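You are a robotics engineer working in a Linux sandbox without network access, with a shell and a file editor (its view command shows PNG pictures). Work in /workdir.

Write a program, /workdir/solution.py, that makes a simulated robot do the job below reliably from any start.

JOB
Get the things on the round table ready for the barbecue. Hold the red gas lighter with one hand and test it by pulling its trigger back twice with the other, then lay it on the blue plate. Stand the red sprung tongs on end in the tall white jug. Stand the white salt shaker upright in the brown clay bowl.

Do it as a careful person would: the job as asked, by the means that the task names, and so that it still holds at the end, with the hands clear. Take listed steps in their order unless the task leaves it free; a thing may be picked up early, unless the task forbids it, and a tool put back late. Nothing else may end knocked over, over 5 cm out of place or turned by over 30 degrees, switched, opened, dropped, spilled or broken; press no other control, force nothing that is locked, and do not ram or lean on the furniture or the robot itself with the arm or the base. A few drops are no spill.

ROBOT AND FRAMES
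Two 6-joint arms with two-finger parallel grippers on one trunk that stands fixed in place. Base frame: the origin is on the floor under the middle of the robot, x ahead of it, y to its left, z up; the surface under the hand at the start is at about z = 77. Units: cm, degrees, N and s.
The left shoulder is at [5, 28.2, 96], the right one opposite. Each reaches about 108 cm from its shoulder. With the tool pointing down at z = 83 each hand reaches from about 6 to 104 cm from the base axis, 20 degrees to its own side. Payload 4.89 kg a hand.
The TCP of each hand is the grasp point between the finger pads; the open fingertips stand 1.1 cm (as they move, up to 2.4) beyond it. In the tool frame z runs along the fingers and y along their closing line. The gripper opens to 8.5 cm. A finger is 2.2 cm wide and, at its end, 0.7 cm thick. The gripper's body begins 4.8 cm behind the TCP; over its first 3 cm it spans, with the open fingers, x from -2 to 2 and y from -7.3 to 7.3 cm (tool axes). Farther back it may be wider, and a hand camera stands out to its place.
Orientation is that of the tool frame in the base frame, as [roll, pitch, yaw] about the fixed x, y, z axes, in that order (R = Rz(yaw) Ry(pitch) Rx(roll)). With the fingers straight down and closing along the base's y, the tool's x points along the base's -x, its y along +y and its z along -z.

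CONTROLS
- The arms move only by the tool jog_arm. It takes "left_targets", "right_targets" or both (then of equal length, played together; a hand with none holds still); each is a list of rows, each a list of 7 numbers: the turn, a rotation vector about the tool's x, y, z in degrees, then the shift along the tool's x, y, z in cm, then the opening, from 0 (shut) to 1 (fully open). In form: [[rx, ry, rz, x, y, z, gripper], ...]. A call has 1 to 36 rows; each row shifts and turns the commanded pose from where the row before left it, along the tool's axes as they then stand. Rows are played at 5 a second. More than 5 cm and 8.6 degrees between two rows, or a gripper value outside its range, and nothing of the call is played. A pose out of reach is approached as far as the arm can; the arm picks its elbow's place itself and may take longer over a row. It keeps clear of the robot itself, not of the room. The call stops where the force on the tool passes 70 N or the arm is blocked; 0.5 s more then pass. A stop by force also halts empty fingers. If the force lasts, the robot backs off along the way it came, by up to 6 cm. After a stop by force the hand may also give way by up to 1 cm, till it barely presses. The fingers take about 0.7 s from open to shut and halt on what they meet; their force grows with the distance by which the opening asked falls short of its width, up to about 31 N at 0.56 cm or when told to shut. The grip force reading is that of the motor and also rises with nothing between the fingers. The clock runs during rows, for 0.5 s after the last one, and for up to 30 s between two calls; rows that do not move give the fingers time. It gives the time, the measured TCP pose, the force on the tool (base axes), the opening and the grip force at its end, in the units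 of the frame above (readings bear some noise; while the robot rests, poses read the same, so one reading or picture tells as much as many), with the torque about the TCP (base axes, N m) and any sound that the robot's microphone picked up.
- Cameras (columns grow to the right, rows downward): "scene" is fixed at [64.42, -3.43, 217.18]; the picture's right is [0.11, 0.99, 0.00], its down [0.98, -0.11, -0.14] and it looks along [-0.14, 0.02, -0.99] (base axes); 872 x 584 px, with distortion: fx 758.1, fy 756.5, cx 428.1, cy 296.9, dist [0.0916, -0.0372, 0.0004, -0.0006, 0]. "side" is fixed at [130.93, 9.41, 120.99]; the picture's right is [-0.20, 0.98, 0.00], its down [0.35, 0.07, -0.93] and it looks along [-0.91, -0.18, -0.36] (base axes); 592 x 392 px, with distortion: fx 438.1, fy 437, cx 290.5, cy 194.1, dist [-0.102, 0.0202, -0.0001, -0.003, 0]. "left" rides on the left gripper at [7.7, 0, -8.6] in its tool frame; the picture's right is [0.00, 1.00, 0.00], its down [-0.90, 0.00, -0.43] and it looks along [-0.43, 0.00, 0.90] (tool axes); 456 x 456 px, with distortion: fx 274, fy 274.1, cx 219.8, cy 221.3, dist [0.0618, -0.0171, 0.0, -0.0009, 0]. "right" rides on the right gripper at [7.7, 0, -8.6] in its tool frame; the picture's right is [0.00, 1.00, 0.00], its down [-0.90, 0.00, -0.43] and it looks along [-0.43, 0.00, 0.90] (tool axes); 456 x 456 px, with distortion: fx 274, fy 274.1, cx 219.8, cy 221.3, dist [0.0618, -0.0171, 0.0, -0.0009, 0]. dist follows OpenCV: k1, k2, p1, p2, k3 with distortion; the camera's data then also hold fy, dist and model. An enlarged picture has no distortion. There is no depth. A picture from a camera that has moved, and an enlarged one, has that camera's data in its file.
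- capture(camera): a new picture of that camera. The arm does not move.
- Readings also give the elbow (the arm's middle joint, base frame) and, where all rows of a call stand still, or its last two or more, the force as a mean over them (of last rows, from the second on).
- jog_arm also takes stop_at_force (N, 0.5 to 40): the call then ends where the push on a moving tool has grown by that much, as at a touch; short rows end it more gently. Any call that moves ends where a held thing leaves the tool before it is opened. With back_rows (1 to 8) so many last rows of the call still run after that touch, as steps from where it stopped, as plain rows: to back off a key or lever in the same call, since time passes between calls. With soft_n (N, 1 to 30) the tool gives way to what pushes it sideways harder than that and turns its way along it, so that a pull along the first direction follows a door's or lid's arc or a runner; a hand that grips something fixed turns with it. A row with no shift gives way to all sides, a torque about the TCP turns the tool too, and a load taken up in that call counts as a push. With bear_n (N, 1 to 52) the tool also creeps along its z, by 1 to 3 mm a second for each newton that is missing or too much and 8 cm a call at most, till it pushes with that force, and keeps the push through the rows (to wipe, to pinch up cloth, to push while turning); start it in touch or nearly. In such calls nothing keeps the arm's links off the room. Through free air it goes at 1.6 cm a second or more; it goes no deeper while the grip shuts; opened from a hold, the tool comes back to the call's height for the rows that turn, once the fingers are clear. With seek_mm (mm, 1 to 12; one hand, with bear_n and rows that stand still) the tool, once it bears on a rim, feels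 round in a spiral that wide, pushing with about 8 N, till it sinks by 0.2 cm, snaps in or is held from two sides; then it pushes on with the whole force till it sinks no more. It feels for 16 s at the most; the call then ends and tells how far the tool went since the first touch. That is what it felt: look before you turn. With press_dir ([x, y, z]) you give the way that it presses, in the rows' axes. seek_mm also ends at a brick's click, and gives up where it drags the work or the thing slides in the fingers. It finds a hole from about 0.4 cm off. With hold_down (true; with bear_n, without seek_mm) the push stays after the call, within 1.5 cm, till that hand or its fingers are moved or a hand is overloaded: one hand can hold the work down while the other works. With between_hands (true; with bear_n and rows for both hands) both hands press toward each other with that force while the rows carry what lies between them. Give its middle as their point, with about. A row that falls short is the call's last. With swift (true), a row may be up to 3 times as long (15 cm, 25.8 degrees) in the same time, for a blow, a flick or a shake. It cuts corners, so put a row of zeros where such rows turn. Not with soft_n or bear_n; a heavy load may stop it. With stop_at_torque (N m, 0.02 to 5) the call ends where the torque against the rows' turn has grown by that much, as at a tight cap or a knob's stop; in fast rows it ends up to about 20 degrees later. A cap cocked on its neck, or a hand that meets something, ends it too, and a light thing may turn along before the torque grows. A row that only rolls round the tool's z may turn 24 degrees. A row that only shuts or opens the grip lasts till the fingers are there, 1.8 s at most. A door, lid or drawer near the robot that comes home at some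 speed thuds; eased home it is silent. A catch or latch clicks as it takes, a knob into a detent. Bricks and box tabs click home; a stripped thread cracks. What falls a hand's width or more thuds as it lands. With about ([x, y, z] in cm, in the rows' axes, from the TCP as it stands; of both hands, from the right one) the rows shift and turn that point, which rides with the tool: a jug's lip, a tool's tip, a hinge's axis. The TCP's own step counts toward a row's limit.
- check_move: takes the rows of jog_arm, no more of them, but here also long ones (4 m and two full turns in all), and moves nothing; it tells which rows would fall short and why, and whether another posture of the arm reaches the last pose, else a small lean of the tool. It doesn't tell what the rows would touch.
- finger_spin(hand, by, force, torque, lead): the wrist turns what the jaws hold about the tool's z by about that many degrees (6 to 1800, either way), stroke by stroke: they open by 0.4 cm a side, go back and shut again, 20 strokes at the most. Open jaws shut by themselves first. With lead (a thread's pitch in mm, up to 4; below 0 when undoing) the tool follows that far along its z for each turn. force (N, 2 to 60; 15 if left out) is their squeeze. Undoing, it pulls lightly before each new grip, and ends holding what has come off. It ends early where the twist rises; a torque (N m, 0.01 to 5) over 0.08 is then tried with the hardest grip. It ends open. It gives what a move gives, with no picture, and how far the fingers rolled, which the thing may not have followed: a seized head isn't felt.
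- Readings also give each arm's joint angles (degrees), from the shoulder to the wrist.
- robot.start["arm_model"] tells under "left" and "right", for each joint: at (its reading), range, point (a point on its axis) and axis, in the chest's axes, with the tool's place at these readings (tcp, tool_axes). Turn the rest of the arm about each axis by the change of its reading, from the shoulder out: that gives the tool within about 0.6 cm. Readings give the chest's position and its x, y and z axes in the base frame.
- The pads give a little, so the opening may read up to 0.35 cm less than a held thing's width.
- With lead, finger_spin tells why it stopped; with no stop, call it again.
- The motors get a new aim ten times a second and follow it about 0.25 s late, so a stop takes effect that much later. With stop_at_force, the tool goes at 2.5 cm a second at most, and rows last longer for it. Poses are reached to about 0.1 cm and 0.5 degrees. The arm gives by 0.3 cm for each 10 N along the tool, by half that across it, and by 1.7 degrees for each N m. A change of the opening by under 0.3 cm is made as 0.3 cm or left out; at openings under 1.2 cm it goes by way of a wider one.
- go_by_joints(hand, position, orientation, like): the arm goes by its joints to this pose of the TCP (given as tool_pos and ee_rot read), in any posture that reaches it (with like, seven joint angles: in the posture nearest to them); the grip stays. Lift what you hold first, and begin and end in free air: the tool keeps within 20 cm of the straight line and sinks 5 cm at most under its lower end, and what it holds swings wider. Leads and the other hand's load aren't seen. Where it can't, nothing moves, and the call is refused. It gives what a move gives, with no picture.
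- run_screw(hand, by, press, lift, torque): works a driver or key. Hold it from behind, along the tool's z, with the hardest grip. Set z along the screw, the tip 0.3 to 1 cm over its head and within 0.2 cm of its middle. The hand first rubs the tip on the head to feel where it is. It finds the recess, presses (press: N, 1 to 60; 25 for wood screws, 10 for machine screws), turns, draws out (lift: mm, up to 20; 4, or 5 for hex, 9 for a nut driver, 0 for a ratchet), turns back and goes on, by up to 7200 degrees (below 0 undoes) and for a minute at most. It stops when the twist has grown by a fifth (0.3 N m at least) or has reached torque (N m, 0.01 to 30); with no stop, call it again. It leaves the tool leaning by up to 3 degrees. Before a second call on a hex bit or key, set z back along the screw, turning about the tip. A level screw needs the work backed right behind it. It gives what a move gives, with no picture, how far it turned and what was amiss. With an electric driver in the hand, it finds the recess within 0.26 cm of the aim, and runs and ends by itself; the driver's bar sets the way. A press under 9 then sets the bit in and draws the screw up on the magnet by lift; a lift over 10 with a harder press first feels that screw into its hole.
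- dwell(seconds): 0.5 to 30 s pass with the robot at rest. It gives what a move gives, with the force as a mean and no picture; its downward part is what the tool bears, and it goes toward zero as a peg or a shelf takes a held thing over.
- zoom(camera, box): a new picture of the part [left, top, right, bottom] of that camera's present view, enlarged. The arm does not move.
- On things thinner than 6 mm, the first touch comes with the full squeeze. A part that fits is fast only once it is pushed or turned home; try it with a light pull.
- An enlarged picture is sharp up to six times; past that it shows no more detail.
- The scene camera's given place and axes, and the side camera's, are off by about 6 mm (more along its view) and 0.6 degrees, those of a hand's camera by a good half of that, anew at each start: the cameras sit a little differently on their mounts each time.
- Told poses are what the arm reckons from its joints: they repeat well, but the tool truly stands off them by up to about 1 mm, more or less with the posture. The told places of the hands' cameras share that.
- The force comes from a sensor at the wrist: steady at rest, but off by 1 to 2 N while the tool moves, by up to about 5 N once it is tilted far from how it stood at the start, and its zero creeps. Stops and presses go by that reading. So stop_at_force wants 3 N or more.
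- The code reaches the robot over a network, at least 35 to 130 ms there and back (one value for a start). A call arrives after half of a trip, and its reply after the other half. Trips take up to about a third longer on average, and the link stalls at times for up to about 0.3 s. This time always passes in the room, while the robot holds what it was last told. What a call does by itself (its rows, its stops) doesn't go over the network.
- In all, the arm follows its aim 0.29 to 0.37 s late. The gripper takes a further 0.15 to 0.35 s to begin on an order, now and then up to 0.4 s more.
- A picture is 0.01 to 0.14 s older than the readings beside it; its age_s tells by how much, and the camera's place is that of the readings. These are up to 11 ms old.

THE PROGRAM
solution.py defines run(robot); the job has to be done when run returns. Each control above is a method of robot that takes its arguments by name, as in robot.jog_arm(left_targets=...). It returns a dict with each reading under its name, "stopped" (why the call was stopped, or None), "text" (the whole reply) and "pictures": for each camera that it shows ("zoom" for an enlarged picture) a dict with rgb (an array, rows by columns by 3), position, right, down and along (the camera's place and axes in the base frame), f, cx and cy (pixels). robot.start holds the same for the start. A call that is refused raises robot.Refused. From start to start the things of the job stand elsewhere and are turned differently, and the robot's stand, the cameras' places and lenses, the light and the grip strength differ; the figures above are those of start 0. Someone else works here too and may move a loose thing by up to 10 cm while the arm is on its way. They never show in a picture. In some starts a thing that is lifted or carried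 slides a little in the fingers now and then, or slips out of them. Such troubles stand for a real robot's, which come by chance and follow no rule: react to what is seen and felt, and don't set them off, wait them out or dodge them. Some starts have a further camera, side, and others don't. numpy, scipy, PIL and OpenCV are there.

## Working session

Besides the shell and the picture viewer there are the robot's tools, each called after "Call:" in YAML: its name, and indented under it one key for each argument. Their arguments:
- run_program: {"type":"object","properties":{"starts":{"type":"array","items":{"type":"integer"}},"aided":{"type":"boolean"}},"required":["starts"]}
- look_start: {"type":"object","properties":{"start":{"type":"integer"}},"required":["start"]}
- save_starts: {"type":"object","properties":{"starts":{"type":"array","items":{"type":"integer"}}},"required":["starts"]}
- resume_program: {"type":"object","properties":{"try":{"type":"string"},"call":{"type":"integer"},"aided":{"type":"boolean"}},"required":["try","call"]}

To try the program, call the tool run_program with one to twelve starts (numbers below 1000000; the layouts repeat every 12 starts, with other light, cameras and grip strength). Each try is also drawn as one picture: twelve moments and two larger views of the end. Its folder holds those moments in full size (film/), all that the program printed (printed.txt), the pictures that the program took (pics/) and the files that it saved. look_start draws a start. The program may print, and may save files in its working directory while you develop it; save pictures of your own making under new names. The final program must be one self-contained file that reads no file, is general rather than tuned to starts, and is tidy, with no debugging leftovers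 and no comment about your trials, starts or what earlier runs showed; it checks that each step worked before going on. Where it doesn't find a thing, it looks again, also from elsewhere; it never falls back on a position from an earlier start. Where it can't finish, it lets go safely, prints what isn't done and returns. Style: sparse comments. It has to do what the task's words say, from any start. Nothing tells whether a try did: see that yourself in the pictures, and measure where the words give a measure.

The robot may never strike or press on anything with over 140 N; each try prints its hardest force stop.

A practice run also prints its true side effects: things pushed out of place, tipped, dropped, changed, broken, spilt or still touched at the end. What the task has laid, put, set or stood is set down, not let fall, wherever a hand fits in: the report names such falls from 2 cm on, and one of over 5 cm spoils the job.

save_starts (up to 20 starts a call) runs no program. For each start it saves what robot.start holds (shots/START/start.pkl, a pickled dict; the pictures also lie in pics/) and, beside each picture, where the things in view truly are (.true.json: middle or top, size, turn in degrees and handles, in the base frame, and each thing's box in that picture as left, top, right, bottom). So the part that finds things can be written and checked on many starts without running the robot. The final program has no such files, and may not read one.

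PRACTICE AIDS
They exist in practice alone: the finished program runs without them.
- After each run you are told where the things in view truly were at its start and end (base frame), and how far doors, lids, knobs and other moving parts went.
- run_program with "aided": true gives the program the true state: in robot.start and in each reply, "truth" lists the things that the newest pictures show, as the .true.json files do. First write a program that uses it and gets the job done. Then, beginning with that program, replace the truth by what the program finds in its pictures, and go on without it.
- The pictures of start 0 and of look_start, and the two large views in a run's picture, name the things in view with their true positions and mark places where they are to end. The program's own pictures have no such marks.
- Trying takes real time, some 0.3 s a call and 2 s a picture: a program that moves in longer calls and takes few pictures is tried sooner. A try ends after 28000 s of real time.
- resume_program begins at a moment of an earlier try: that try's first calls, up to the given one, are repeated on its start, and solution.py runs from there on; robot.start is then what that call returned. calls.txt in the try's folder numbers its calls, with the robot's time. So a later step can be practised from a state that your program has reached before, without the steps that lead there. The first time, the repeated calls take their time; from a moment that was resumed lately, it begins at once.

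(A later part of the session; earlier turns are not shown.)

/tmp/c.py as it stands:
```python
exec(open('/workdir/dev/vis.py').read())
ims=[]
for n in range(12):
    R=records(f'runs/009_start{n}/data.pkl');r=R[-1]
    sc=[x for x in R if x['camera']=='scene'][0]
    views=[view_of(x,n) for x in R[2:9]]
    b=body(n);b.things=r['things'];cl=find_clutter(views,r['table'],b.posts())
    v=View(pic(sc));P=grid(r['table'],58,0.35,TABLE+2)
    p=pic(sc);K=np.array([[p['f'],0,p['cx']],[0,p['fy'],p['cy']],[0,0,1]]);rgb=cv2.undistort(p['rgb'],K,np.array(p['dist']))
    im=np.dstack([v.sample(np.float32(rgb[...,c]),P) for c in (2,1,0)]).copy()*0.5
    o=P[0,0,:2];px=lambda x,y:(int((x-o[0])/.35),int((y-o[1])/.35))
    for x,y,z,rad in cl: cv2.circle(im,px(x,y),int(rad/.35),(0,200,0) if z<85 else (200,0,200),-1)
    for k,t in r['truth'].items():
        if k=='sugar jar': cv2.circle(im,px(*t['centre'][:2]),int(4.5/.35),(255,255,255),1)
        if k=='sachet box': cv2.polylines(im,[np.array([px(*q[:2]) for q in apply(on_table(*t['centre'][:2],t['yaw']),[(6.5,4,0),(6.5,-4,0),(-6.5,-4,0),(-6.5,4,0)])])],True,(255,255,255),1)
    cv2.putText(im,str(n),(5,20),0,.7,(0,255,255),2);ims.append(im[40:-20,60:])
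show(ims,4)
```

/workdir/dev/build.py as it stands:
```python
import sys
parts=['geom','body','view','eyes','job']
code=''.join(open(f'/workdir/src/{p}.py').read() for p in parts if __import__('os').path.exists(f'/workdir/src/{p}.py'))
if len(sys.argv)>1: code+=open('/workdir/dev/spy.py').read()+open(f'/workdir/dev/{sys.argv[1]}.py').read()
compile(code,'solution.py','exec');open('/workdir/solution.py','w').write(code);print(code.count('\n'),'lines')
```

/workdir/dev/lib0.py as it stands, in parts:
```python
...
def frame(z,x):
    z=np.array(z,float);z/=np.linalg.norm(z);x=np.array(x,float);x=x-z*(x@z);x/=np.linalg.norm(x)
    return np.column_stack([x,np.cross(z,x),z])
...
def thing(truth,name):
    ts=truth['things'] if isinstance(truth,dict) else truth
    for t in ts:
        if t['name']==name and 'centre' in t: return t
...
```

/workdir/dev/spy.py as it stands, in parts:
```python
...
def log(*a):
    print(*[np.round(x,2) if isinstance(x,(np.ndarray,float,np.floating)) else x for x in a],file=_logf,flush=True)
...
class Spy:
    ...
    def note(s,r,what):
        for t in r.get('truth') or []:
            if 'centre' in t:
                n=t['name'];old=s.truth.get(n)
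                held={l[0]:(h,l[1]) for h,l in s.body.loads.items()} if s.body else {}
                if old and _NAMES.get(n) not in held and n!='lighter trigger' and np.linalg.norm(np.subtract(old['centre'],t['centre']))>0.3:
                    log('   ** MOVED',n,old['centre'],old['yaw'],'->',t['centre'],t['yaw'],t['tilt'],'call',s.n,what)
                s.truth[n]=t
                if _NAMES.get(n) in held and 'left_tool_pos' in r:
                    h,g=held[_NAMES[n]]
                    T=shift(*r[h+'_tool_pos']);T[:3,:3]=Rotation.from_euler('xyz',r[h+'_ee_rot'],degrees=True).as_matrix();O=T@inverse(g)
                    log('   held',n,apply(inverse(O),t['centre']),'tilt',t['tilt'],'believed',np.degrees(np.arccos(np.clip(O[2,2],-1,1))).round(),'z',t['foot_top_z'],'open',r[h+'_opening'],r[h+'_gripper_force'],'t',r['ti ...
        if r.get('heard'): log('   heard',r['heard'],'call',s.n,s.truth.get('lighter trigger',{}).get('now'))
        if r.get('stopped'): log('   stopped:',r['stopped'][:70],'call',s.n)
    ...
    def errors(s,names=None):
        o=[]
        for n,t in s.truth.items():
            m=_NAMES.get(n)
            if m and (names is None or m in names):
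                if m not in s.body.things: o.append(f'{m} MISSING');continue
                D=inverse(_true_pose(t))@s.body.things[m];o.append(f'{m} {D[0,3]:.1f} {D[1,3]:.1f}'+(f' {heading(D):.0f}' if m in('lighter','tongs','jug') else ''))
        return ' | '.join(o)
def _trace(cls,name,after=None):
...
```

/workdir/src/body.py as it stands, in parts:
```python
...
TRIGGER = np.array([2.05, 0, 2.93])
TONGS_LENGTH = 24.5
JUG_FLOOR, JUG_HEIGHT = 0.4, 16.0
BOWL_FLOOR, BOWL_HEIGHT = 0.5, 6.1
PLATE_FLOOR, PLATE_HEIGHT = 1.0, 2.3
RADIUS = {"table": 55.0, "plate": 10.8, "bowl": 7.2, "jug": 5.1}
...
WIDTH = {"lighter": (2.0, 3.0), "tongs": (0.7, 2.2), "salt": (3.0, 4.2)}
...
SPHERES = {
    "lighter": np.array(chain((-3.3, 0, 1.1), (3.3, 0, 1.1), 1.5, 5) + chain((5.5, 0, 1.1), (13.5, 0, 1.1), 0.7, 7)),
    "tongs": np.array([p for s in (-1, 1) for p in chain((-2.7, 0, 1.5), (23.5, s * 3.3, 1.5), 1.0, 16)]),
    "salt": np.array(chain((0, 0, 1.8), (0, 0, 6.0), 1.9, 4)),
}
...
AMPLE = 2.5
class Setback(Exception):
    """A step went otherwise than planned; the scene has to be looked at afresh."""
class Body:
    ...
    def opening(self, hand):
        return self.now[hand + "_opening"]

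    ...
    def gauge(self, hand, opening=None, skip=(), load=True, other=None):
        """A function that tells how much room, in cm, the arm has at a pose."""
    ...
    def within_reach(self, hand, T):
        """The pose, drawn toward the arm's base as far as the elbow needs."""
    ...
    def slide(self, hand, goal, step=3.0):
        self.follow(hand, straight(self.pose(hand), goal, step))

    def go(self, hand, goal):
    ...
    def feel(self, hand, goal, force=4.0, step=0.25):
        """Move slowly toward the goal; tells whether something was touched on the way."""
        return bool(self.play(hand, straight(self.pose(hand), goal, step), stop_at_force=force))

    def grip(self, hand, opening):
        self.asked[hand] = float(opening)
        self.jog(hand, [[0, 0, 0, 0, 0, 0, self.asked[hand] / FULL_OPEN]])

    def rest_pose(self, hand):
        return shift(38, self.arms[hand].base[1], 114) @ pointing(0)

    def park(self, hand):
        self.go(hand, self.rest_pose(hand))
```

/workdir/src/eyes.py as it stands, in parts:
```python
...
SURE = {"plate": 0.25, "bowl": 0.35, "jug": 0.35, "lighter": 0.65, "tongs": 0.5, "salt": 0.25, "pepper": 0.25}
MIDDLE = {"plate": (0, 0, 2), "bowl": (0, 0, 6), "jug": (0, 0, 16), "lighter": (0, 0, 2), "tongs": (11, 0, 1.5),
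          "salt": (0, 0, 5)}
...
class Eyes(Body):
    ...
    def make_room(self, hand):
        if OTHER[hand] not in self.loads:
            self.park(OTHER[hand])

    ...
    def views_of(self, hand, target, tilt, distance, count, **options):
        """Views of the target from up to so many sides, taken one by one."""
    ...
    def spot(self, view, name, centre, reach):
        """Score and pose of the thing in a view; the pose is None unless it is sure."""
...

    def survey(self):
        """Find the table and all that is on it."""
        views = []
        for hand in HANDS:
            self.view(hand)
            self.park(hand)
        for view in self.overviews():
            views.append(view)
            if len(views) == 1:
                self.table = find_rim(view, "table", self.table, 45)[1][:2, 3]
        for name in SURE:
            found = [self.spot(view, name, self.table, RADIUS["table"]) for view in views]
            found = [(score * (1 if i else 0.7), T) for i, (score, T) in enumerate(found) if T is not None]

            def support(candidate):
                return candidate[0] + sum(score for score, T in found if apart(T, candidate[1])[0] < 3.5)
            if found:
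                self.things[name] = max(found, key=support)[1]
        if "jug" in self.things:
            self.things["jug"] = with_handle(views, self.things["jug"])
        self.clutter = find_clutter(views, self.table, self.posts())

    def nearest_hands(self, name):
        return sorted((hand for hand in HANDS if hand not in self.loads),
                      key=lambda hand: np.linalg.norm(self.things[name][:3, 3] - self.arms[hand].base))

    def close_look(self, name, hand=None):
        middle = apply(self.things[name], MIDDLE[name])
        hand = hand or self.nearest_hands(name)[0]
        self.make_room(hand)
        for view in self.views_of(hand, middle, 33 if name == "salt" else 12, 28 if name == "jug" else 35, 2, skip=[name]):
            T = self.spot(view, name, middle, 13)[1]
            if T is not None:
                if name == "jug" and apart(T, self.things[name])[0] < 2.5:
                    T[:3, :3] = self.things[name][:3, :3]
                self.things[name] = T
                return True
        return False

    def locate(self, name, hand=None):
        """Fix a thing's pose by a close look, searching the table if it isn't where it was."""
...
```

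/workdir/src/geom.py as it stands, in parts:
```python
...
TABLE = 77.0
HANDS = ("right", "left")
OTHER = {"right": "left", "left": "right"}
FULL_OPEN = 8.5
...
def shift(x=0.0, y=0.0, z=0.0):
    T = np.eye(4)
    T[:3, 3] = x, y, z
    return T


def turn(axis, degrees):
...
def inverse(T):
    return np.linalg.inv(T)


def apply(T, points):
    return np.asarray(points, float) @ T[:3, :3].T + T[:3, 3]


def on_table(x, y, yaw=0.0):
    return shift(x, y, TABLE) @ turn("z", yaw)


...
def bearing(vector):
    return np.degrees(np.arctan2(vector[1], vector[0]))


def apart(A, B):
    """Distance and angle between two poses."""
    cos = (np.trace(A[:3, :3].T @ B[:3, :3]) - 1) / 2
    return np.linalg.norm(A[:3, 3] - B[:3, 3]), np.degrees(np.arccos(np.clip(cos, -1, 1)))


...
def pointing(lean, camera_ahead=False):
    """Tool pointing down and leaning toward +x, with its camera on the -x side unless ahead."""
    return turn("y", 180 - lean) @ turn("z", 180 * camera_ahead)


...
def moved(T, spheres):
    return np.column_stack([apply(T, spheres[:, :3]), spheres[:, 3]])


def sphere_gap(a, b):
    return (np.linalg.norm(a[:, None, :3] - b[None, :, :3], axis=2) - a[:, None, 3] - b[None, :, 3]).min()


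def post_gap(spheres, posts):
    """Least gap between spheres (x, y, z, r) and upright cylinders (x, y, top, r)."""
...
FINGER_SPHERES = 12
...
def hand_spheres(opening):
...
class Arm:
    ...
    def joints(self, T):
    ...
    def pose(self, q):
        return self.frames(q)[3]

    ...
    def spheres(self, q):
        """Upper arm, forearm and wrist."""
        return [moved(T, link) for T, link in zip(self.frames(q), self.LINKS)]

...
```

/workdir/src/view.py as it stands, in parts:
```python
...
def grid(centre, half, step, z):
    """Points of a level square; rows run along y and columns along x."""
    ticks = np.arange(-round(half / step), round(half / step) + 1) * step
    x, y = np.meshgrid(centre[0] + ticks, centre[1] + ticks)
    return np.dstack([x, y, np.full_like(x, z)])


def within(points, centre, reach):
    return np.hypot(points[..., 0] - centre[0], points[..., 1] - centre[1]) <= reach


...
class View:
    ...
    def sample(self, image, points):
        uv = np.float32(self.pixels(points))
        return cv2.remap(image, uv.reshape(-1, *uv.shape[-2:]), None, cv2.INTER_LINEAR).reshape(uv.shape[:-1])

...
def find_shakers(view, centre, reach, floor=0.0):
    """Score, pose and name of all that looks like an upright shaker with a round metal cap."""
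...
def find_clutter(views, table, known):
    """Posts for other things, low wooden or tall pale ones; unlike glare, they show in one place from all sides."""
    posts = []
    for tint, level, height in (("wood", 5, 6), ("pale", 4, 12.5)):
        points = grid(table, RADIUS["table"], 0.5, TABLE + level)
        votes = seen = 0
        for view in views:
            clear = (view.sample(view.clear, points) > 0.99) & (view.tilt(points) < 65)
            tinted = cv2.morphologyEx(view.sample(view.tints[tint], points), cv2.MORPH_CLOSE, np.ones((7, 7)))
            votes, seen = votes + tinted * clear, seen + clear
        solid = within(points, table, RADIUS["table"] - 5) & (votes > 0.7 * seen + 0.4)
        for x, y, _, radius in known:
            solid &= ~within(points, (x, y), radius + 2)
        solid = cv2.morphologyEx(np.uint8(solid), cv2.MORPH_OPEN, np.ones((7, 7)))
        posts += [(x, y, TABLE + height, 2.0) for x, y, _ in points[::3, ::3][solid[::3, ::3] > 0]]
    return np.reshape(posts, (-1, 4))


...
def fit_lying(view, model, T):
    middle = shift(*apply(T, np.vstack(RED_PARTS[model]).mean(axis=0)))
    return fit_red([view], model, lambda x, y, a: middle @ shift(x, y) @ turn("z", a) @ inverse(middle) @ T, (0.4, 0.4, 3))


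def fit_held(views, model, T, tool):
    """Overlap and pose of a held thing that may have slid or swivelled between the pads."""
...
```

View /workdir/dev/a.png

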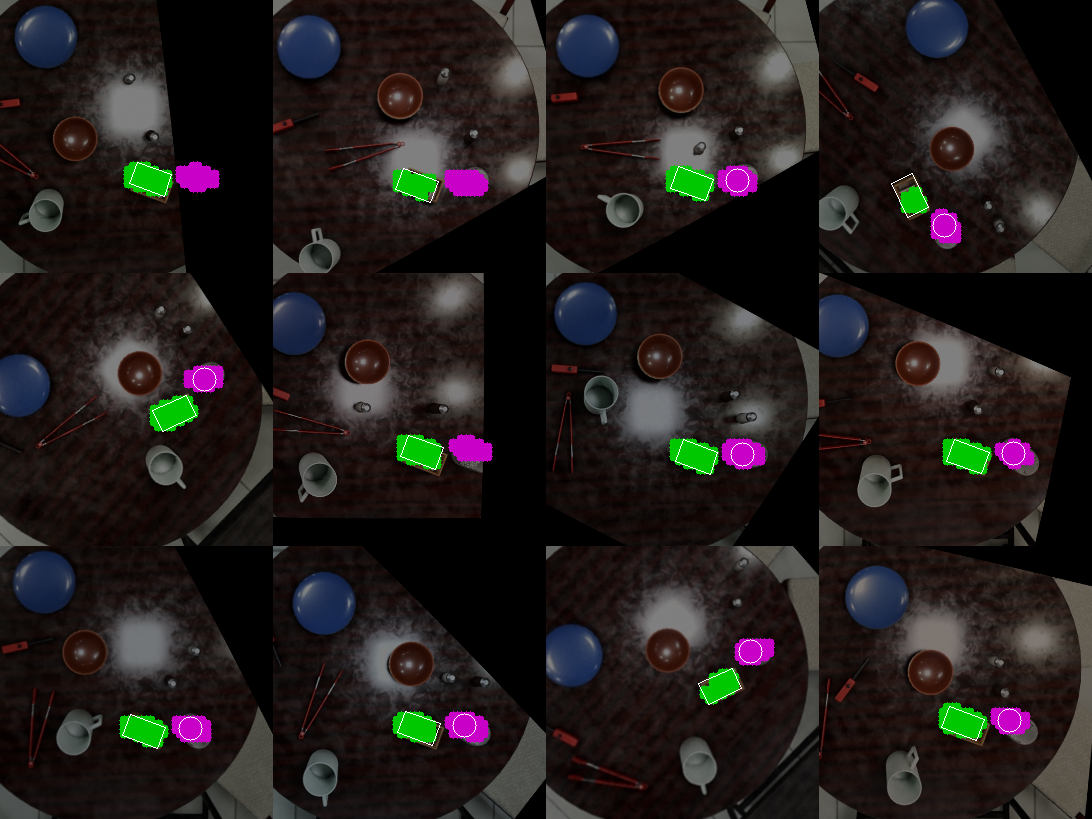

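```bash
cd /workdir && grep -h "heard" runs/008_start1/printed.txt | head -3; python3 - <<'E'
s=open('src/view.py').read()
s=s.replace('''for tint, level, height in (("wood", 5, 6), ("pale", 4, 12.5)):''','''for tint, level, height, share in (("wood", 5, 6, 0.5), ("pale", 4, 12.5, 0.7)):''').replace("(votes > 0.7 * seen + 0.4)","(votes > share * seen + 0.4)")
open('src/view.py','w').write(s)
s=open('src/eyes.py').read()
s=s.replace('''    def survey(self):''','''    def notice(self, name, T):
        """Take a new pose of a thing on trust; the jug's handle is hard to see, so it stays unless the jug has moved."""
        if name == "jug" and name in self.things and apart(T, self.things[name])[0] < 2.5:
            T[:3, :3] = self.things[name][:3, :3]
        self.things[name] = T

    def survey(self):''')
s=s.replace('''                if name == "jug" and apart(T, self.things[name])[0] < 2.5:
                    T[:3, :3] = self.things[name][:3, :3]
                self.things[name] = T
                return True''','''                self.notice(name, T)
                return True''')
open('src/eyes.py','w').write(s)
E
cat > src/job.py <<'E'


# ---------------------------------------------------------------- the job

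def low_grasp(x, lean, camera_ahead=False):
    """Fingertips just over the table, on either side of a lying thing."""
    return shift(x, 0, 0.3 + 1.1 * np.sin(np.radians(lean))) @ pointing(lean, camera_ahead) @ shift(z=-2.4)


# Costs and tool poses in the thing's frame. The lighter is held beside its trigger, where a pull can't swivel it.
GRASPS = {
    "lighter": [(abs(lean - 30) / 40, low_grasp(min(lean / 25, 1.2), lean)) for lean in (0, 10, 20, 30, 40)],
    "tongs": [(abs(lean - 25) / 40, low_grasp(7.8, lean, ahead)) for lean in (5, 15, 25, 35, 45) for ahead in (False, True)],
    "salt": [(lean / 60, turn("z", yaw) @ shift(z=5.2) @ pointing(lean, ahead) @ shift(z=-0.8))
             for lean in (0, 15, 30, 40, 47, 54) for ahead in (False, True) if ahead or lean <= 30
             for yaw in range(0, 360, 10)],
}
OPENING = {"lighter": 5.4, "tongs": 6.2, "salt": 6.5}
VESSEL = {"lighter": "plate", "tongs": "jug", "salt": "bowl"}
SEAT = {"lighter": shift(-4.5, 0, PLATE_FLOOR),
        "tongs": shift(1.1, 0, JUG_FLOOR + 0.3) @ turn("y", 82) @ shift(-TONGS_LENGTH, 0, -1.5),
        "salt": shift(z=BOWL_FLOOR)}
RISE = {"lighter": 4.5, "tongs": 18.5, "salt": 8}
CARRY = {"lighter": 7, "tongs": 36, "salt": 10}
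PULLS, ATTEMPTS = 2, 7


def least_room(room, poses, enough=-np.inf):
    least = AMPLE
    for T in poses:
        least = min(least, room(T))
        if least <= enough:
            break
    return least


def poke_for(grasp):
    """The steepest tool pose, in the lighter's frame, with shut fingertips on the trigger and clear of the holder."""
    holder = moved(grasp, hand_spheres(2.6))
    for lean in range(15, 55, 5):
        poke = shift(*TRIGGER + (0.2, 0, 0)) @ pointing(-lean, True) @ shift(-1.1, 0, -2.4)
        if sphere_gap(moved(shift(z=-0.5) @ poke, hand_spheres(0))[FINGER_SPHERES:], holder) > 1.5:
            return poke
    raise Setback("the holding hand covers the trigger")


def over(poke):
    return shift(z=9) @ poke @ shift(z=-3)


class Job(Eyes):
    def __init__(self, robot):
        super().__init__(robot)
        self.tried = []

    def pulls(self):
        return self.heard.count("click")

    def resting(self, hand):
        return self.spheres(hand, self.rest_pose(hand))

    def held(self, hand):
        return self.pose(hand) @ inverse(self.loads[hand][1])

    # choosing

    def seats_in_vessel(self, name):
        return [(0, on_table(*self.things[VESSEL[name]][:2, 3], yaw) @ SEAT[name]) for yaw in range(0, 360, 10)]

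    def seats_on_table(self, name):
        """Free places, those in reach of both hands first."""
        posts, seats = np.vstack([self.posts([name]), self.clutter]), []
        for x, y, yaw in itertools.product(range(32, 90, 7), range(-49, 50, 7), range(0, 360, 30)):
            seat = on_table(x, y, yaw) @ shift(-MIDDLE[name][0])
            shape = moved(seat, SPHERES[name])
            if within(shape, self.table, RADIUS["table"] - 5).all() and post_gap(shape, posts) > 4:
                seats.append((np.hypot(x - 55, y) / 30, seat))
        return sorted(seats, key=lambda seat: seat[0])

    def best_seat(self, hand, name, grasp, seats, start):
        """Merit, room and pose of the seat that is best reached with this grasp from the tool pose `start`."""
        arm = self.arms[hand]
        room = self.gauge(hand, OPENING[name], skip=[name], load=False, other=self.resting(OTHER[hand]))
        here, best = arm.joints(start), (-np.inf, -np.inf, None)
        for cost, seat in seats:
            T = seat @ grasp
            q = arm.joints(T)
            if q is not None:
                cost += 0 if here is None else abs(q - here)[3:].sum() / 300
                if AMPLE - cost > best[0]:
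                    least = least_room(room, (T, shift(z=RISE[name]) @ T, T @ shift(z=-7)), max(best[0] + cost, 0))
                    if least > 0 and least - cost > best[0]:
                        best = least - cost, least, seat
        return best

    def plan(self, name):
        """The hand and grasp with most room, both where the thing is and where it goes."""
        picks = []
        for hand in HANDS:
            room = self.gauge(hand, OPENING[name], skip=[name], other=self.resting(OTHER[hand]))
            for cost, grasp in GRASPS[name]:
                T = self.things[name] @ grasp
                least = least_room(room, (T @ shift(z=-back) for back in (0, 4.5, 9)), 0)
                cost += np.linalg.norm(T[:2, 3] - self.arms[hand].base[:2]) / 200
                cost += sum(0.6 for by, old in self.tried if by == hand and np.less(apart(T, old), (2, 25)).all())
                if least > 0:
                    picks.append((least, cost, hand, grasp))
        best, seats = (-np.inf, None, None), self.seats_in_vessel(name)
        for least, cost, hand, grasp in sorted(picks, key=lambda pick: pick[1] - pick[0]):
            if least - cost > best[0]:
                merit = max(self.best_seat(hand, name, grasp, seats, self.things[name] @ grasp)[0], -5 + least)
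                if min(least, merit) - cost > best[0]:
                    best = min(least, merit) - cost, hand, grasp
        if best[1] is None:
            raise Setback(f"neither hand can get at the {name}")
        return best[1:]

    def station(self, hand):
        """Where to hold the lighter so that the other hand reaches its trigger."""
        arm, grasp, room = self.arms[hand], self.loads[hand][1], self.gauge(hand)
        poke, best = poke_for(grasp), (-np.inf, None)
        for x, y, z, yaw in itertools.product((42, 52, 62), (0, -10, 10, -20, 20), (84, 88, 94, 102), (0, -25, 25)):
            T = shift(x, y, z) @ turn("z", 90 * arm.mirror[1] + yaw)
            cost = (z - 84) / 15 + abs(yaw) / 100 + np.linalg.norm((T - self.pose(hand))[:2, 3]) / 60
            least = least_room(room, [T @ grasp]) if AMPLE - cost > best[0] else 0
            if least > 0 and least - cost > best[0]:
                holder = np.vstack(arm.spheres(arm.joints(T @ grasp)))
                least = min(least, least_room(self.gauge(OTHER[hand], other=holder), (T @ poke, T @ over(poke))))
                if least > 0 and least - cost > best[0]:
                    best = least - cost, T @ grasp
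        if best[1] is None:
            raise Setback("there is no room to test the lighter")
        return best[1]

    # checking

    def still_there(self, hand, name):
        """Refine a thing's pose from right before it; false if it has gone."""
        view, T = self.view(hand), self.things[name]
        if name == "salt":
            seen = self.spot(view, name, T[:3, 3], 3)[1]
        else:
            overlap, seen = fit_lying(view, name, T)
            seen = seen if overlap > SURE[name] else None
        if seen is None or np.less((1.2, 8), apart(seen, T)).any():
            return False
        self.things[name] = seen
        return True

    def refit(self, hand, views, model):
        """Find out how the load now sits in the fingers; false if the views don't show it."""
        overlap, T = fit_held(views, model, self.held(hand), self.pose(hand))
        if overlap > 0.45:
            self.loads[hand] = self.loads[hand][0], inverse(T) @ self.pose(hand)
        return overlap > 0.45

    def vessel_stays(self, view, vessel):
        """Whether the vessel is where it was, or None if the view doesn't show it."""
        T = self.spot(view, vessel, self.things[vessel][:3, 3], 13)[1]
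        if T is None:
            return None
        stays = apart(T, self.things[vessel])[0] < 1.5
        if not stays:
            self.notice(vessel, T)
        return stays

    def lined_up(self, hand, seat):
        """Check from the side, with the free hand, that the load will come down on its seat."""
        name, grasp = self.loads[hand]
        vessel, watcher = VESSEL[name], OTHER[hand]
        target = apply(self.things[vessel], MIDDLE[vessel]) + (0, 0, 6 * (name == "tongs"))
        sides = [(bearing(self.pose(hand)[:3, 1]) + off + flip, abs(off) / 60)
                 for flip in (0, 180) for off in (0, -20, 20, -40, 40, *(() if name == "tongs" else (-70, 70)))]
        sweep = [self.spheres(hand, T) for T in (None, seat @ grasp, seat @ grasp @ shift(z=-7))]
        for view in self.views_of(watcher, target, 50 if name == "tongs" else 35, 45, 3,
                                  bearings=sides, skip=[vessel], other=np.vstack(sweep)):
            stays = self.vessel_stays(view, vessel)
            if stays is not None and (name != "tongs" or self.refit(hand, [view], "shut tongs")):
                return stays and apart(inverse(self.loads[hand][1]) @ shift(TONGS_LENGTH),
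                                       inverse(grasp) @ shift(TONGS_LENGTH))[0] < 1.5
        before = self.things[vessel]
        self.locate(vessel, watcher)
        return apart(before, self.things[vessel])[0] < 1.5

    def in_place(self, name):
        vessel = VESSEL[name]
        hand = self.nearest_hands(vessel)[0]
        self.make_room(hand)
        target = apply(self.things[vessel], MIDDLE[vessel])
        for view in self.views_of(hand, target, 25, 38, 3, skip=[name, vessel, "standing tongs"]):
            if self.vessel_stays(view, vessel) is None:
                continue
            T = self.things[vessel]
            if name == "lighter":
                seen = self.spot(view, name, T[:3, 3], 10)[1]
                done = seen is not None and within(apply(seen, (4.5, 0, 0)), T[:3, 3], 3.5)
            elif name == "tongs":
                mouth = grid(T[:3, 3], 4, 0.2, TABLE + JUG_HEIGHT)
                done = (view.sample(view.red, mouth)[within(mouth, T[:3, 3], 4.2)] > 1).mean() > 0.04
            else:
                done = any(score > SURE[name] for score, _, _ in find_shakers(view, T[:3, 3], 3, BOWL_FLOOR))
            if done:
                return True
        return False

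    # acting

    def lift(self, hand, height):
        T = self.pose(hand)
        if T[2, 3] < TABLE + height:
            self.slide(hand, self.within_reach(hand, shift(z=TABLE + height - T[2, 3]) @ T), 1.5)

    def pick(self, name):
        self.locate(VESSEL[name])
        self.locate(name, self.plan(name)[0] if name in self.things else None)
        if name == "tongs":
            self.things.pop("standing tongs", None)
        hand, grasp = self.plan(name)
        self.tried.append((hand, self.things[name] @ grasp))
        self.make_room(hand)
        self.grip(hand, OPENING[name])
        for move, back in ((self.go, 9), (self.slide, 4.5)):
            move(hand, self.things[name] @ grasp @ shift(z=-back))
            if not self.still_there(hand, name):
                raise Setback(f"the {name} is not where it was")
        goal = self.things[name] @ grasp
        self.slide(hand, goal @ shift(z=-4))
        self.feel(hand, goal, 5, 0.4)
        if apart(self.pose(hand), goal)[0] > 0.7:
            raise Setback(f"the fingers met something on their way to the {name}")
        self.grip(hand, 0)
        if not WIDTH[name][0] < self.opening(hand) < WIDTH[name][1]:
            raise Setback(f"the fingers missed the {name}")
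        self.loads[hand] = name, inverse(self.things[name]) @ self.pose(hand)
        self.lift(hand, CARRY[name])
        return hand

    def test(self, hand):
        poker = OTHER[hand]
        self.go(hand, self.station(hand))
        self.grip(poker, 0)
        for _ in range(PULLS + 2):
            self.go(poker, self.held(hand) @ over(poke_for(self.loads[hand][1])))
            if self.pulls() >= PULLS:
                break
            if not self.refit(hand, [self.view(poker), self.view(hand)], "lighter"):
                raise Setback("the lighter can't be made out in the hand")
            lighter, poke = self.held(hand), poke_for(self.loads[hand][1])
            self.slide(poker, lighter @ shift(z=1.2) @ poke, 2)
            self.feel(poker, lighter @ shift(z=-1.5) @ poke, 5.5, 0.1)
            self.slide(poker, lighter @ over(poke), 2)
        if self.pulls() < PULLS:
            raise Setback("the trigger doesn't click")
        self.refit(hand, [self.view(poker), self.view(hand)], "lighter")
        self.park(poker)
        self.grip(poker, FULL_OPEN)

    def lower(self, hand, goal):
        """Let the load down till it bears, as a second push confirms; tells how far over the goal that was."""
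        if self.pose(hand)[2, 3] > goal[2, 3] + 2:
            self.feel(hand, shift(z=2) @ goal, 4, 0.5)
        for _ in range(4):
            before = self.pose(hand)[2, 3]
            if not self.feel(hand, shift(z=-2.5) @ goal, 3.5, 0.15) or before - self.pose(hand)[2, 3] < 0.4:
                break
        return self.pose(hand)[2, 3] - goal[2, 3]

    def release(self, hand):
        name, seat, T = self.loads[hand][0], self.held(hand), self.pose(hand)
        del self.loads[hand]
        self.things[name] = seat
        self.grip(hand, OPENING[name])
        self.slide(hand, T @ shift(z=-7), 1.5)
        self.lift(hand, self.pose(hand)[2, 3] - TABLE + 6)
        self.grip(hand, FULL_OPEN)

    def place(self, hand):
        name = self.loads[hand][0]
        for _ in range(6):
            seat = self.best_seat(hand, *self.loads[hand], self.seats_in_vessel(name), self.pose(hand))[2]
            if seat is None:
                raise Setback(f"the {hand} hand can't reach the {VESSEL[name]} with this grasp")
            hover = shift(z=RISE[name]) @ seat @ self.loads[hand][1]
            if apart(hover, self.pose(hand))[0] > 8:
                self.make_room(hand)
            self.go(hand, hover)
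            if not self.lined_up(hand, seat):
                continue
            goal = seat @ self.loads[hand][1]
            self.slide(hand, shift(z=RISE[name]) @ goal)
            if -2 < self.lower(hand, goal) < 2.5 and self.vessel_stays(self.view(OTHER[hand]), VESSEL[name]) is not False:
                self.release(hand)
                if name == "tongs":
                    self.things["standing tongs"] = self.things["jug"]
                    del self.things[name]
                return
            self.slide(hand, shift(z=RISE[name]) @ goal, 1.5)
        raise Setback(f"the {name} won't go into place")

    def put_aside(self, hand):
        name, grasp = self.loads[hand]
        self.lift(hand, CARRY[name])
        nominal = min((usual for _, usual in GRASPS[name]), key=lambda usual: apart(usual, grasp)[1])
        seat = self.best_seat(hand, name, nominal, self.seats_on_table(name), self.pose(hand))[2]
        if seat is None:
            raise Setback(f"there is no free place for the {name}")
        self.go(hand, self.within_reach(hand, shift(z=RISE[name]) @ seat @ nominal))
        self.lower(hand, seat @ nominal)
        self.release(hand)
        self.things[name] = seat

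    def regroup(self):
        """Empty the hands and bring them clear of everything."""
        for hand in sorted(HANDS, key=lambda hand: hand in self.loads):
            try:
                if hand in self.loads:
                    self.put_aside(hand)
                elif self.pose(hand)[2, 3] < TABLE + 22:
                    if self.asked[hand] == 0 and self.opening(hand) > 0.5:
                        self.grip(hand, min(self.opening(hand) + 2.5, FULL_OPEN))
                    self.slide(hand, self.within_reach(hand, self.pose(hand) @ shift(z=-7)), 2)
                self.park(hand)
                self.grip(hand, FULL_OPEN)
            except Setback as setback:
                print(f"While clearing up: {setback}.")

    def bring(self, name):
        for attempt in range(ATTEMPTS):
            try:
                if not self.loads:
                    hand = self.pick(name)
                    if name == "lighter" and self.pulls() < PULLS and attempt < ATTEMPTS - 1:
                        self.test(hand)
                    self.place(hand)
                    if self.in_place(name):
                        return True
                    print(f"The {name} isn't seen in place.")
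            except Setback as setback:
                print(f"Setback: {setback}.")
            self.regroup()
        return False


def run(robot):
    job = Job(robot)
    job.survey()
    undone = [f"putting the {name} in place" for name in VESSEL if not job.bring(name)]
    if job.pulls() < PULLS:
        undone.insert(0, "testing the lighter")
    job.regroup()
    print("Not done: " + ", ".join(undone) + "." if undone else "All done.")
E
cat > dev/d_job.py <<'E'
def _lean(g): return round(float(np.degrees(np.arccos(np.clip(-g[2,2],-1,1)))))
_trace(Job,'plan',lambda s,a,r:(r[0],_lean(r[1]),'ahead' if r[1][2,0]>0 else 'behind'))
_trace(Job,'station',lambda s,a,r:r[:3,3].round())
_trace(Job,'still_there',lambda s,a,r:(r,s.robot.errors([a[1]])))
_trace(Job,'refit',lambda s,a,r:(r,_lean(s.loads[a[0]][1]),s.loads[a[0]][1][:3,3].round(2)))
_trace(Job,'vessel_stays',lambda s,a,r:(r,s.robot.errors([a[1]])))
_trace(Job,'lined_up',lambda s,a,r:r)
_trace(Job,'lower',lambda s,a,r:(round(r,2),s.now[a[0]+'_force']))
_trace(Job,'in_place',lambda s,a,r:r)
for _m in ('pick','test','place','put_aside','regroup','release'): _trace(Job,_m)
def _wrap(name,fmt):
    f=globals()[name]
    def g(*a,**k):
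        r=f(*a,**k);log('  ',name,fmt(a,r));return r
    globals()[name]=g
_wrap('fit_held',lambda a,r:(a[1],round(r[0],2),np.round(apart(r[1],a[2]),1)))
_bs=Job.best_seat
def _best_seat(s,hand,name,grasp,seats,start):
    r=_bs(s,hand,name,grasp,seats,start)
    if hand in s.loads: log('   seat',np.round(r[:2],2),None if r[2] is None else s.arms[hand].joints(r[2]@grasp).round())
    return r
Job.best_seat=_best_seat
_ji=Job.__init__
def _init(s,robot):
    spy=Spy(robot);_ji(s,spy);spy.body=s
Job.__init__=_init
_print=print
def print(*a): _print(*a);log('PRINT',*a)
E
sed -i "s/if old and _NAMES.get(n) not in held and n!='lighter trigger'/if old and _NAMES.get(n) not in held and n not in('lighter trigger','tea sachet')/" dev/spy.py
python3 /tmp/c.py; python3 dev/build.py d_job
```

```text
   heard click call 24
   heard click call 26
1314 lines
```

Call:
run_program:
  starts: [0,1]
  aided: true

```text
start 0: the program crashed; ended at 59 s after 21 calls; force stops 0; side effects: none; picture: runs/010_start0/film.png
truly, at the start (base frame, cm): gas lighter middle [34.1, -5.0, 78.1], turned 173.0 degrees; lighter trigger middle [36.8, -5.4, 79.6], slid to -0.0 (shut 0.0, open 0.4); enamel plate middle [52.6, -29.0, 78.1], turned -167.0 degrees; tongs middle [38.1, 11.2, 78.5], turned -146.0 degrees; jug top [53.3, 29.8, 77.4], turned 159.0 degrees; salt shaker middle [81.8, -14.0, 80.8], turned -100.0 degrees; clay bowl middle [62.8, 6.6, 80.1], turned 69.0 degrees; jug middle [51.3, 30.6, 85.0], turned 159.0 degrees; tea sachet middle [85.7, 21.8, 80.1], turned 110.0 degrees
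truly, at the end (base frame, cm): gas lighter middle [34.1, -5.0, 78.1], turned 173.0 degrees; lighter trigger middle [36.8, -5.4, 79.6], slid to -0.0 (shut 0.0, open 0.4); enamel plate middle [52.6, -29.0, 78.1], turned -167.0 degrees; tongs middle [38.1, 11.2, 78.5], turned -146.0 degrees; jug top [53.3, 29.8, 77.4], turned 159.0 degrees; salt shaker middle [81.8, -14.0, 80.8], turned -100.0 degrees; clay bowl middle [62.8, 6.6, 80.1], turned 69.0 degrees; jug middle [51.3, 30.6, 85.0], turned 159.0 degrees
truly, parts that move: lighter trigger slides from 0 (shut) to 4 (open) mm: -0 at the start, -0 to -0 on the way, -0 at the end
Traceback (most recent call last):
  File "solution.py", line 1228, in run
    undone = [f"putting the {name} in place" for name in VESSEL if not job.bring(name)]
                                                                       ~~~~~~~~~^^^^^^
  File "solution.py", line 1212, in bring
    hand = self.pick(name)
  File "solution.py", line 1283, in g
    try: r=f(self,*a,**k)
           ~^^^^^^^^^^^^^
  File "solution.py", line 1096, in pick
    self.locate(name, self.plan(name)[0] if name in self.things else None)
                      ~~~~~~~~~^^^^^^
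  File "solution.py", line 1285, in g
    log(name,args,after(self,a,r) if after else '','call',self.robot.n,'t',self.now['time_s'],'cpu',round(_tm.process_time()-t0,1));return r
    ~~~^^^^^^^^^^^^^^^^^^^^^^^^^^^^^^^^^^^^^^^^^^^^^^^^^^^^^^^^^^^^^^^^^^^^^^^^^^^^^^^^^^^^^^^^^^^^^^^^^^^^^^^^^^^^^^^^^^^^^^^^^^^^
  File "solution.py", line 1239, in log
    print(*[np.round(x,2) if isinstance(x,(np.ndarray,float,np.floating)) else x for x in a],file=_logf,flush=True)
    ~~~~~^^^^^^^^^^^^^^^^^^^^^^^^^^^^^^^^^^^^^^^^^^^^^^^^^^^^^^^^^^^^^^^^^^^^^^^^^^^^^^^^^^^^^^^^^^^^^^^^^^^^^^^^^^
TypeError: print() got an unexpected keyword argument 'file'

start 1: the program crashed; ended at 60 s after 22 calls; force stops 0; side effects: none; picture: runs/010_start1/film.png
truly, at the start (base frame, cm): gas lighter middle [44.0, 1.3, 78.1], turned -19.0 degrees; lighter trigger middle [41.4, 2.2, 79.6], slid to -0.0 (shut 0.0, open 0.4); enamel plate middle [49.4, -24.8, 78.1], turned -65.0 degrees; tongs middle [68.5, 10.2, 78.5], turned 167.0 degrees; jug top [55.8, 47.1, 77.4], turned -100.0 degrees; salt shaker middle [96.1, -14.3, 80.8], turned 133.0 degrees; clay bowl middle [81.1, -6.6, 80.1], turned 80.0 degrees; jug middle [55.4, 45.0, 85.0], turned -100.0 degrees; tea sachet middle [85.7, 21.8, 80.1], turned 110.0 degrees; tea sachet middle [89.0, 23.0, 80.1], turned 110.0 degrees; sachet box middle [89.0, 23.0, 79.7], turned 20.0 degrees; tea sachet middle [92.3, 24.2, 80.1], turned 110.0 degrees
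truly, at the end (base frame, cm): gas lighter middle [44.0, 1.3, 78.1], turned -19.0 degrees; lighter trigger middle [41.4, 2.2, 79.6], slid to -0.0 (shut 0.0, open 0.4); enamel plate middle [49.4, -24.8, 78.1], turned -65.0 degrees; tongs middle [68.5, 10.2, 78.5], turned 167.0 degrees; jug top [55.8, 47.1, 77.4], turned -100.0 degrees; salt shaker middle [96.1, -14.3, 80.8], turned 133.0 degrees; clay bowl middle [81.1, -6.6, 80.1], turned 80.0 degrees; jug middle [55.4, 45.0, 85.0], turned -100.0 degrees
truly, parts that move: lighter trigger slides from 0 (shut) to 4 (open) mm: -0 at the start, -0 to -0 on the way, -0 at the end
Traceback (most recent call last):
  File "solution.py", line 1228, in run
    undone = [f"putting the {name} in place" for name in VESSEL if not job.bring(name)]
                                                                       ~~~~~~~~~^^^^^^
  File "solution.py", line 1212, in bring
    hand = self.pick(name)
  File "solution.py", line 1283, in g
    try: r=f(self,*a,**k)
           ~^^^^^^^^^^^^^
  File "solution.py", line 1096, in pick
    self.locate(name, self.plan(name)[0] if name in self.things else None)
                      ~~~~~~~~~^^^^^^
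  File "solution.py", line 1285, in g
    log(name,args,after(self,a,r) if after else '','call',self.robot.n,'t',self.now['time_s'],'cpu',round(_tm.process_time()-t0,1));return r
    ~~~^^^^^^^^^^^^^^^^^^^^^^^^^^^^^^^^^^^^^^^^^^^^^^^^^^^^^^^^^^^^^^^^^^^^^^^^^^^^^^^^^^^^^^^^^^^^^^^^^^^^^^^^^^^^^^^^^^^^^^^^^^^^
  File "solution.py", line 1239, in log
    print(*[np.round(x,2) if isinstance(x,(np.ndarray,float,np.floating)) else x for x in a],file=_logf,flush=True)
    ~~~~~^^^^^^^^^^^^^^^^^^^^^^^^^^^^^^^^^^^^^^^^^^^^^^^^^^^^^^^^^^^^^^^^^^^^^^^^^^^^^^^^^^^^^^^^^^^^^^^^^^^^^^^^^^
TypeError: print() got an unexpected keyword argument 'file'
```

```bash
cd /workdir && python3 - <<'E'
s=open('dev/d_job.py').read()
s=s.replace("def print(*a): _print(*a);log('PRINT',*a)","def print(*a,**k):\n    _print(*a,**k)\n    if not k: log('PRINT',*a)")
open('dev/d_job.py','w').write(s)
E
python3 dev/build.py d_job
```

```text
1316 lines
```

Call:
run_program:
  starts: [0,1]
  aided: true

```text
start 0: the program ran to its end; ended at 308 s after 141 calls; force stops 0; side effects: none; picture: runs/011_start0/film.png
truly, at the start (base frame, cm): gas lighter middle [34.1, -5.0, 78.1], turned 173.0 degrees; lighter trigger middle [36.8, -5.4, 79.6], slid to -0.0 (shut 0.0, open 0.4); enamel plate middle [52.6, -29.0, 78.1], turned -167.0 degrees; tongs middle [38.1, 11.2, 78.5], turned -146.0 degrees; jug top [53.3, 29.8, 77.4], turned 159.0 degrees; salt shaker middle [81.8, -14.0, 80.8], turned -100.0 degrees; clay bowl middle [62.8, 6.6, 80.1], turned 69.0 degrees; jug middle [51.3, 30.6, 85.0], turned 159.0 degrees; tea sachet middle [85.7, 21.8, 80.1], turned 110.0 degrees
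truly, at the end (base frame, cm): gas lighter middle [52.8, -28.4, 79.3], turned 60.0 degrees; lighter trigger middle [51.3, -30.7, 80.7], slid to -0.0 (shut 0.0, open 0.4); enamel plate middle [52.6, -29.0, 78.1], turned -167.0 degrees; tongs middle [53.3, 28.0, 90.8], turned -120.0 degrees; salt shaker middle [61.9, 6.6, 81.3], turned -81.0 degrees; clay bowl middle [62.8, 6.6, 80.1], turned 69.0 degrees; jug middle [51.2, 30.5, 85.0], turned 159.0 degrees
truly, parts that move: lighter trigger slides from 0 (shut) to 4 (open) mm: -0 at the start, -0 to 3.2 on the way, -0 at the end
Setback: the tongs is not where it was.
All done.

start 1: the program ran to its end; ended at 256 s after 126 calls; force stops 0; side effects: none; picture: runs/011_start1/film.png
truly, at the start (base frame, cm): gas lighter middle [44.0, 1.3, 78.1], turned -19.0 degrees; lighter trigger middle [41.4, 2.2, 79.6], slid to -0.0 (shut 0.0, open 0.4); enamel plate middle [49.4, -24.8, 78.1], turned -65.0 degrees; tongs middle [68.5, 10.2, 78.5], turned 167.0 degrees; jug top [55.8, 47.1, 77.4], turned -100.0 degrees; salt shaker middle [96.1, -14.3, 80.8], turned 133.0 degrees; clay bowl middle [81.1, -6.6, 80.1], turned 80.0 degrees; jug middle [55.4, 45.0, 85.0], turned -100.0 degrees; tea sachet middle [85.7, 21.8, 80.1], turned 110.0 degrees; tea sachet middle [89.0, 23.0, 80.1], turned 110.0 degrees; sachet box middle [89.0, 23.0, 79.7], turned 20.0 degrees; tea sachet middle [92.3, 24.2, 80.1], turned 110.0 degrees
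truly, at the end (base frame, cm): gas lighter middle [49.7, -24.4, 79.2], turned 49.0 degrees; lighter trigger middle [47.8, -26.4, 80.7], slid to -0.0 (shut 0.0, open 0.4); enamel plate middle [49.3, -24.8, 78.1], turned -64.0 degrees; tongs middle [56.9, 46.0, 90.8], turned -23.0 degrees; salt shaker middle [81.2, -6.4, 81.3], turned 143.0 degrees; clay bowl middle [81.1, -6.6, 80.1], turned 80.0 degrees; jug middle [55.4, 45.0, 85.0], turned -100.0 degrees
truly, parts that move: lighter trigger slides from 0 (shut) to 4 (open) mm: -0 at the start, -0 to 3.3 on the way, -0 at the end
All done.
```

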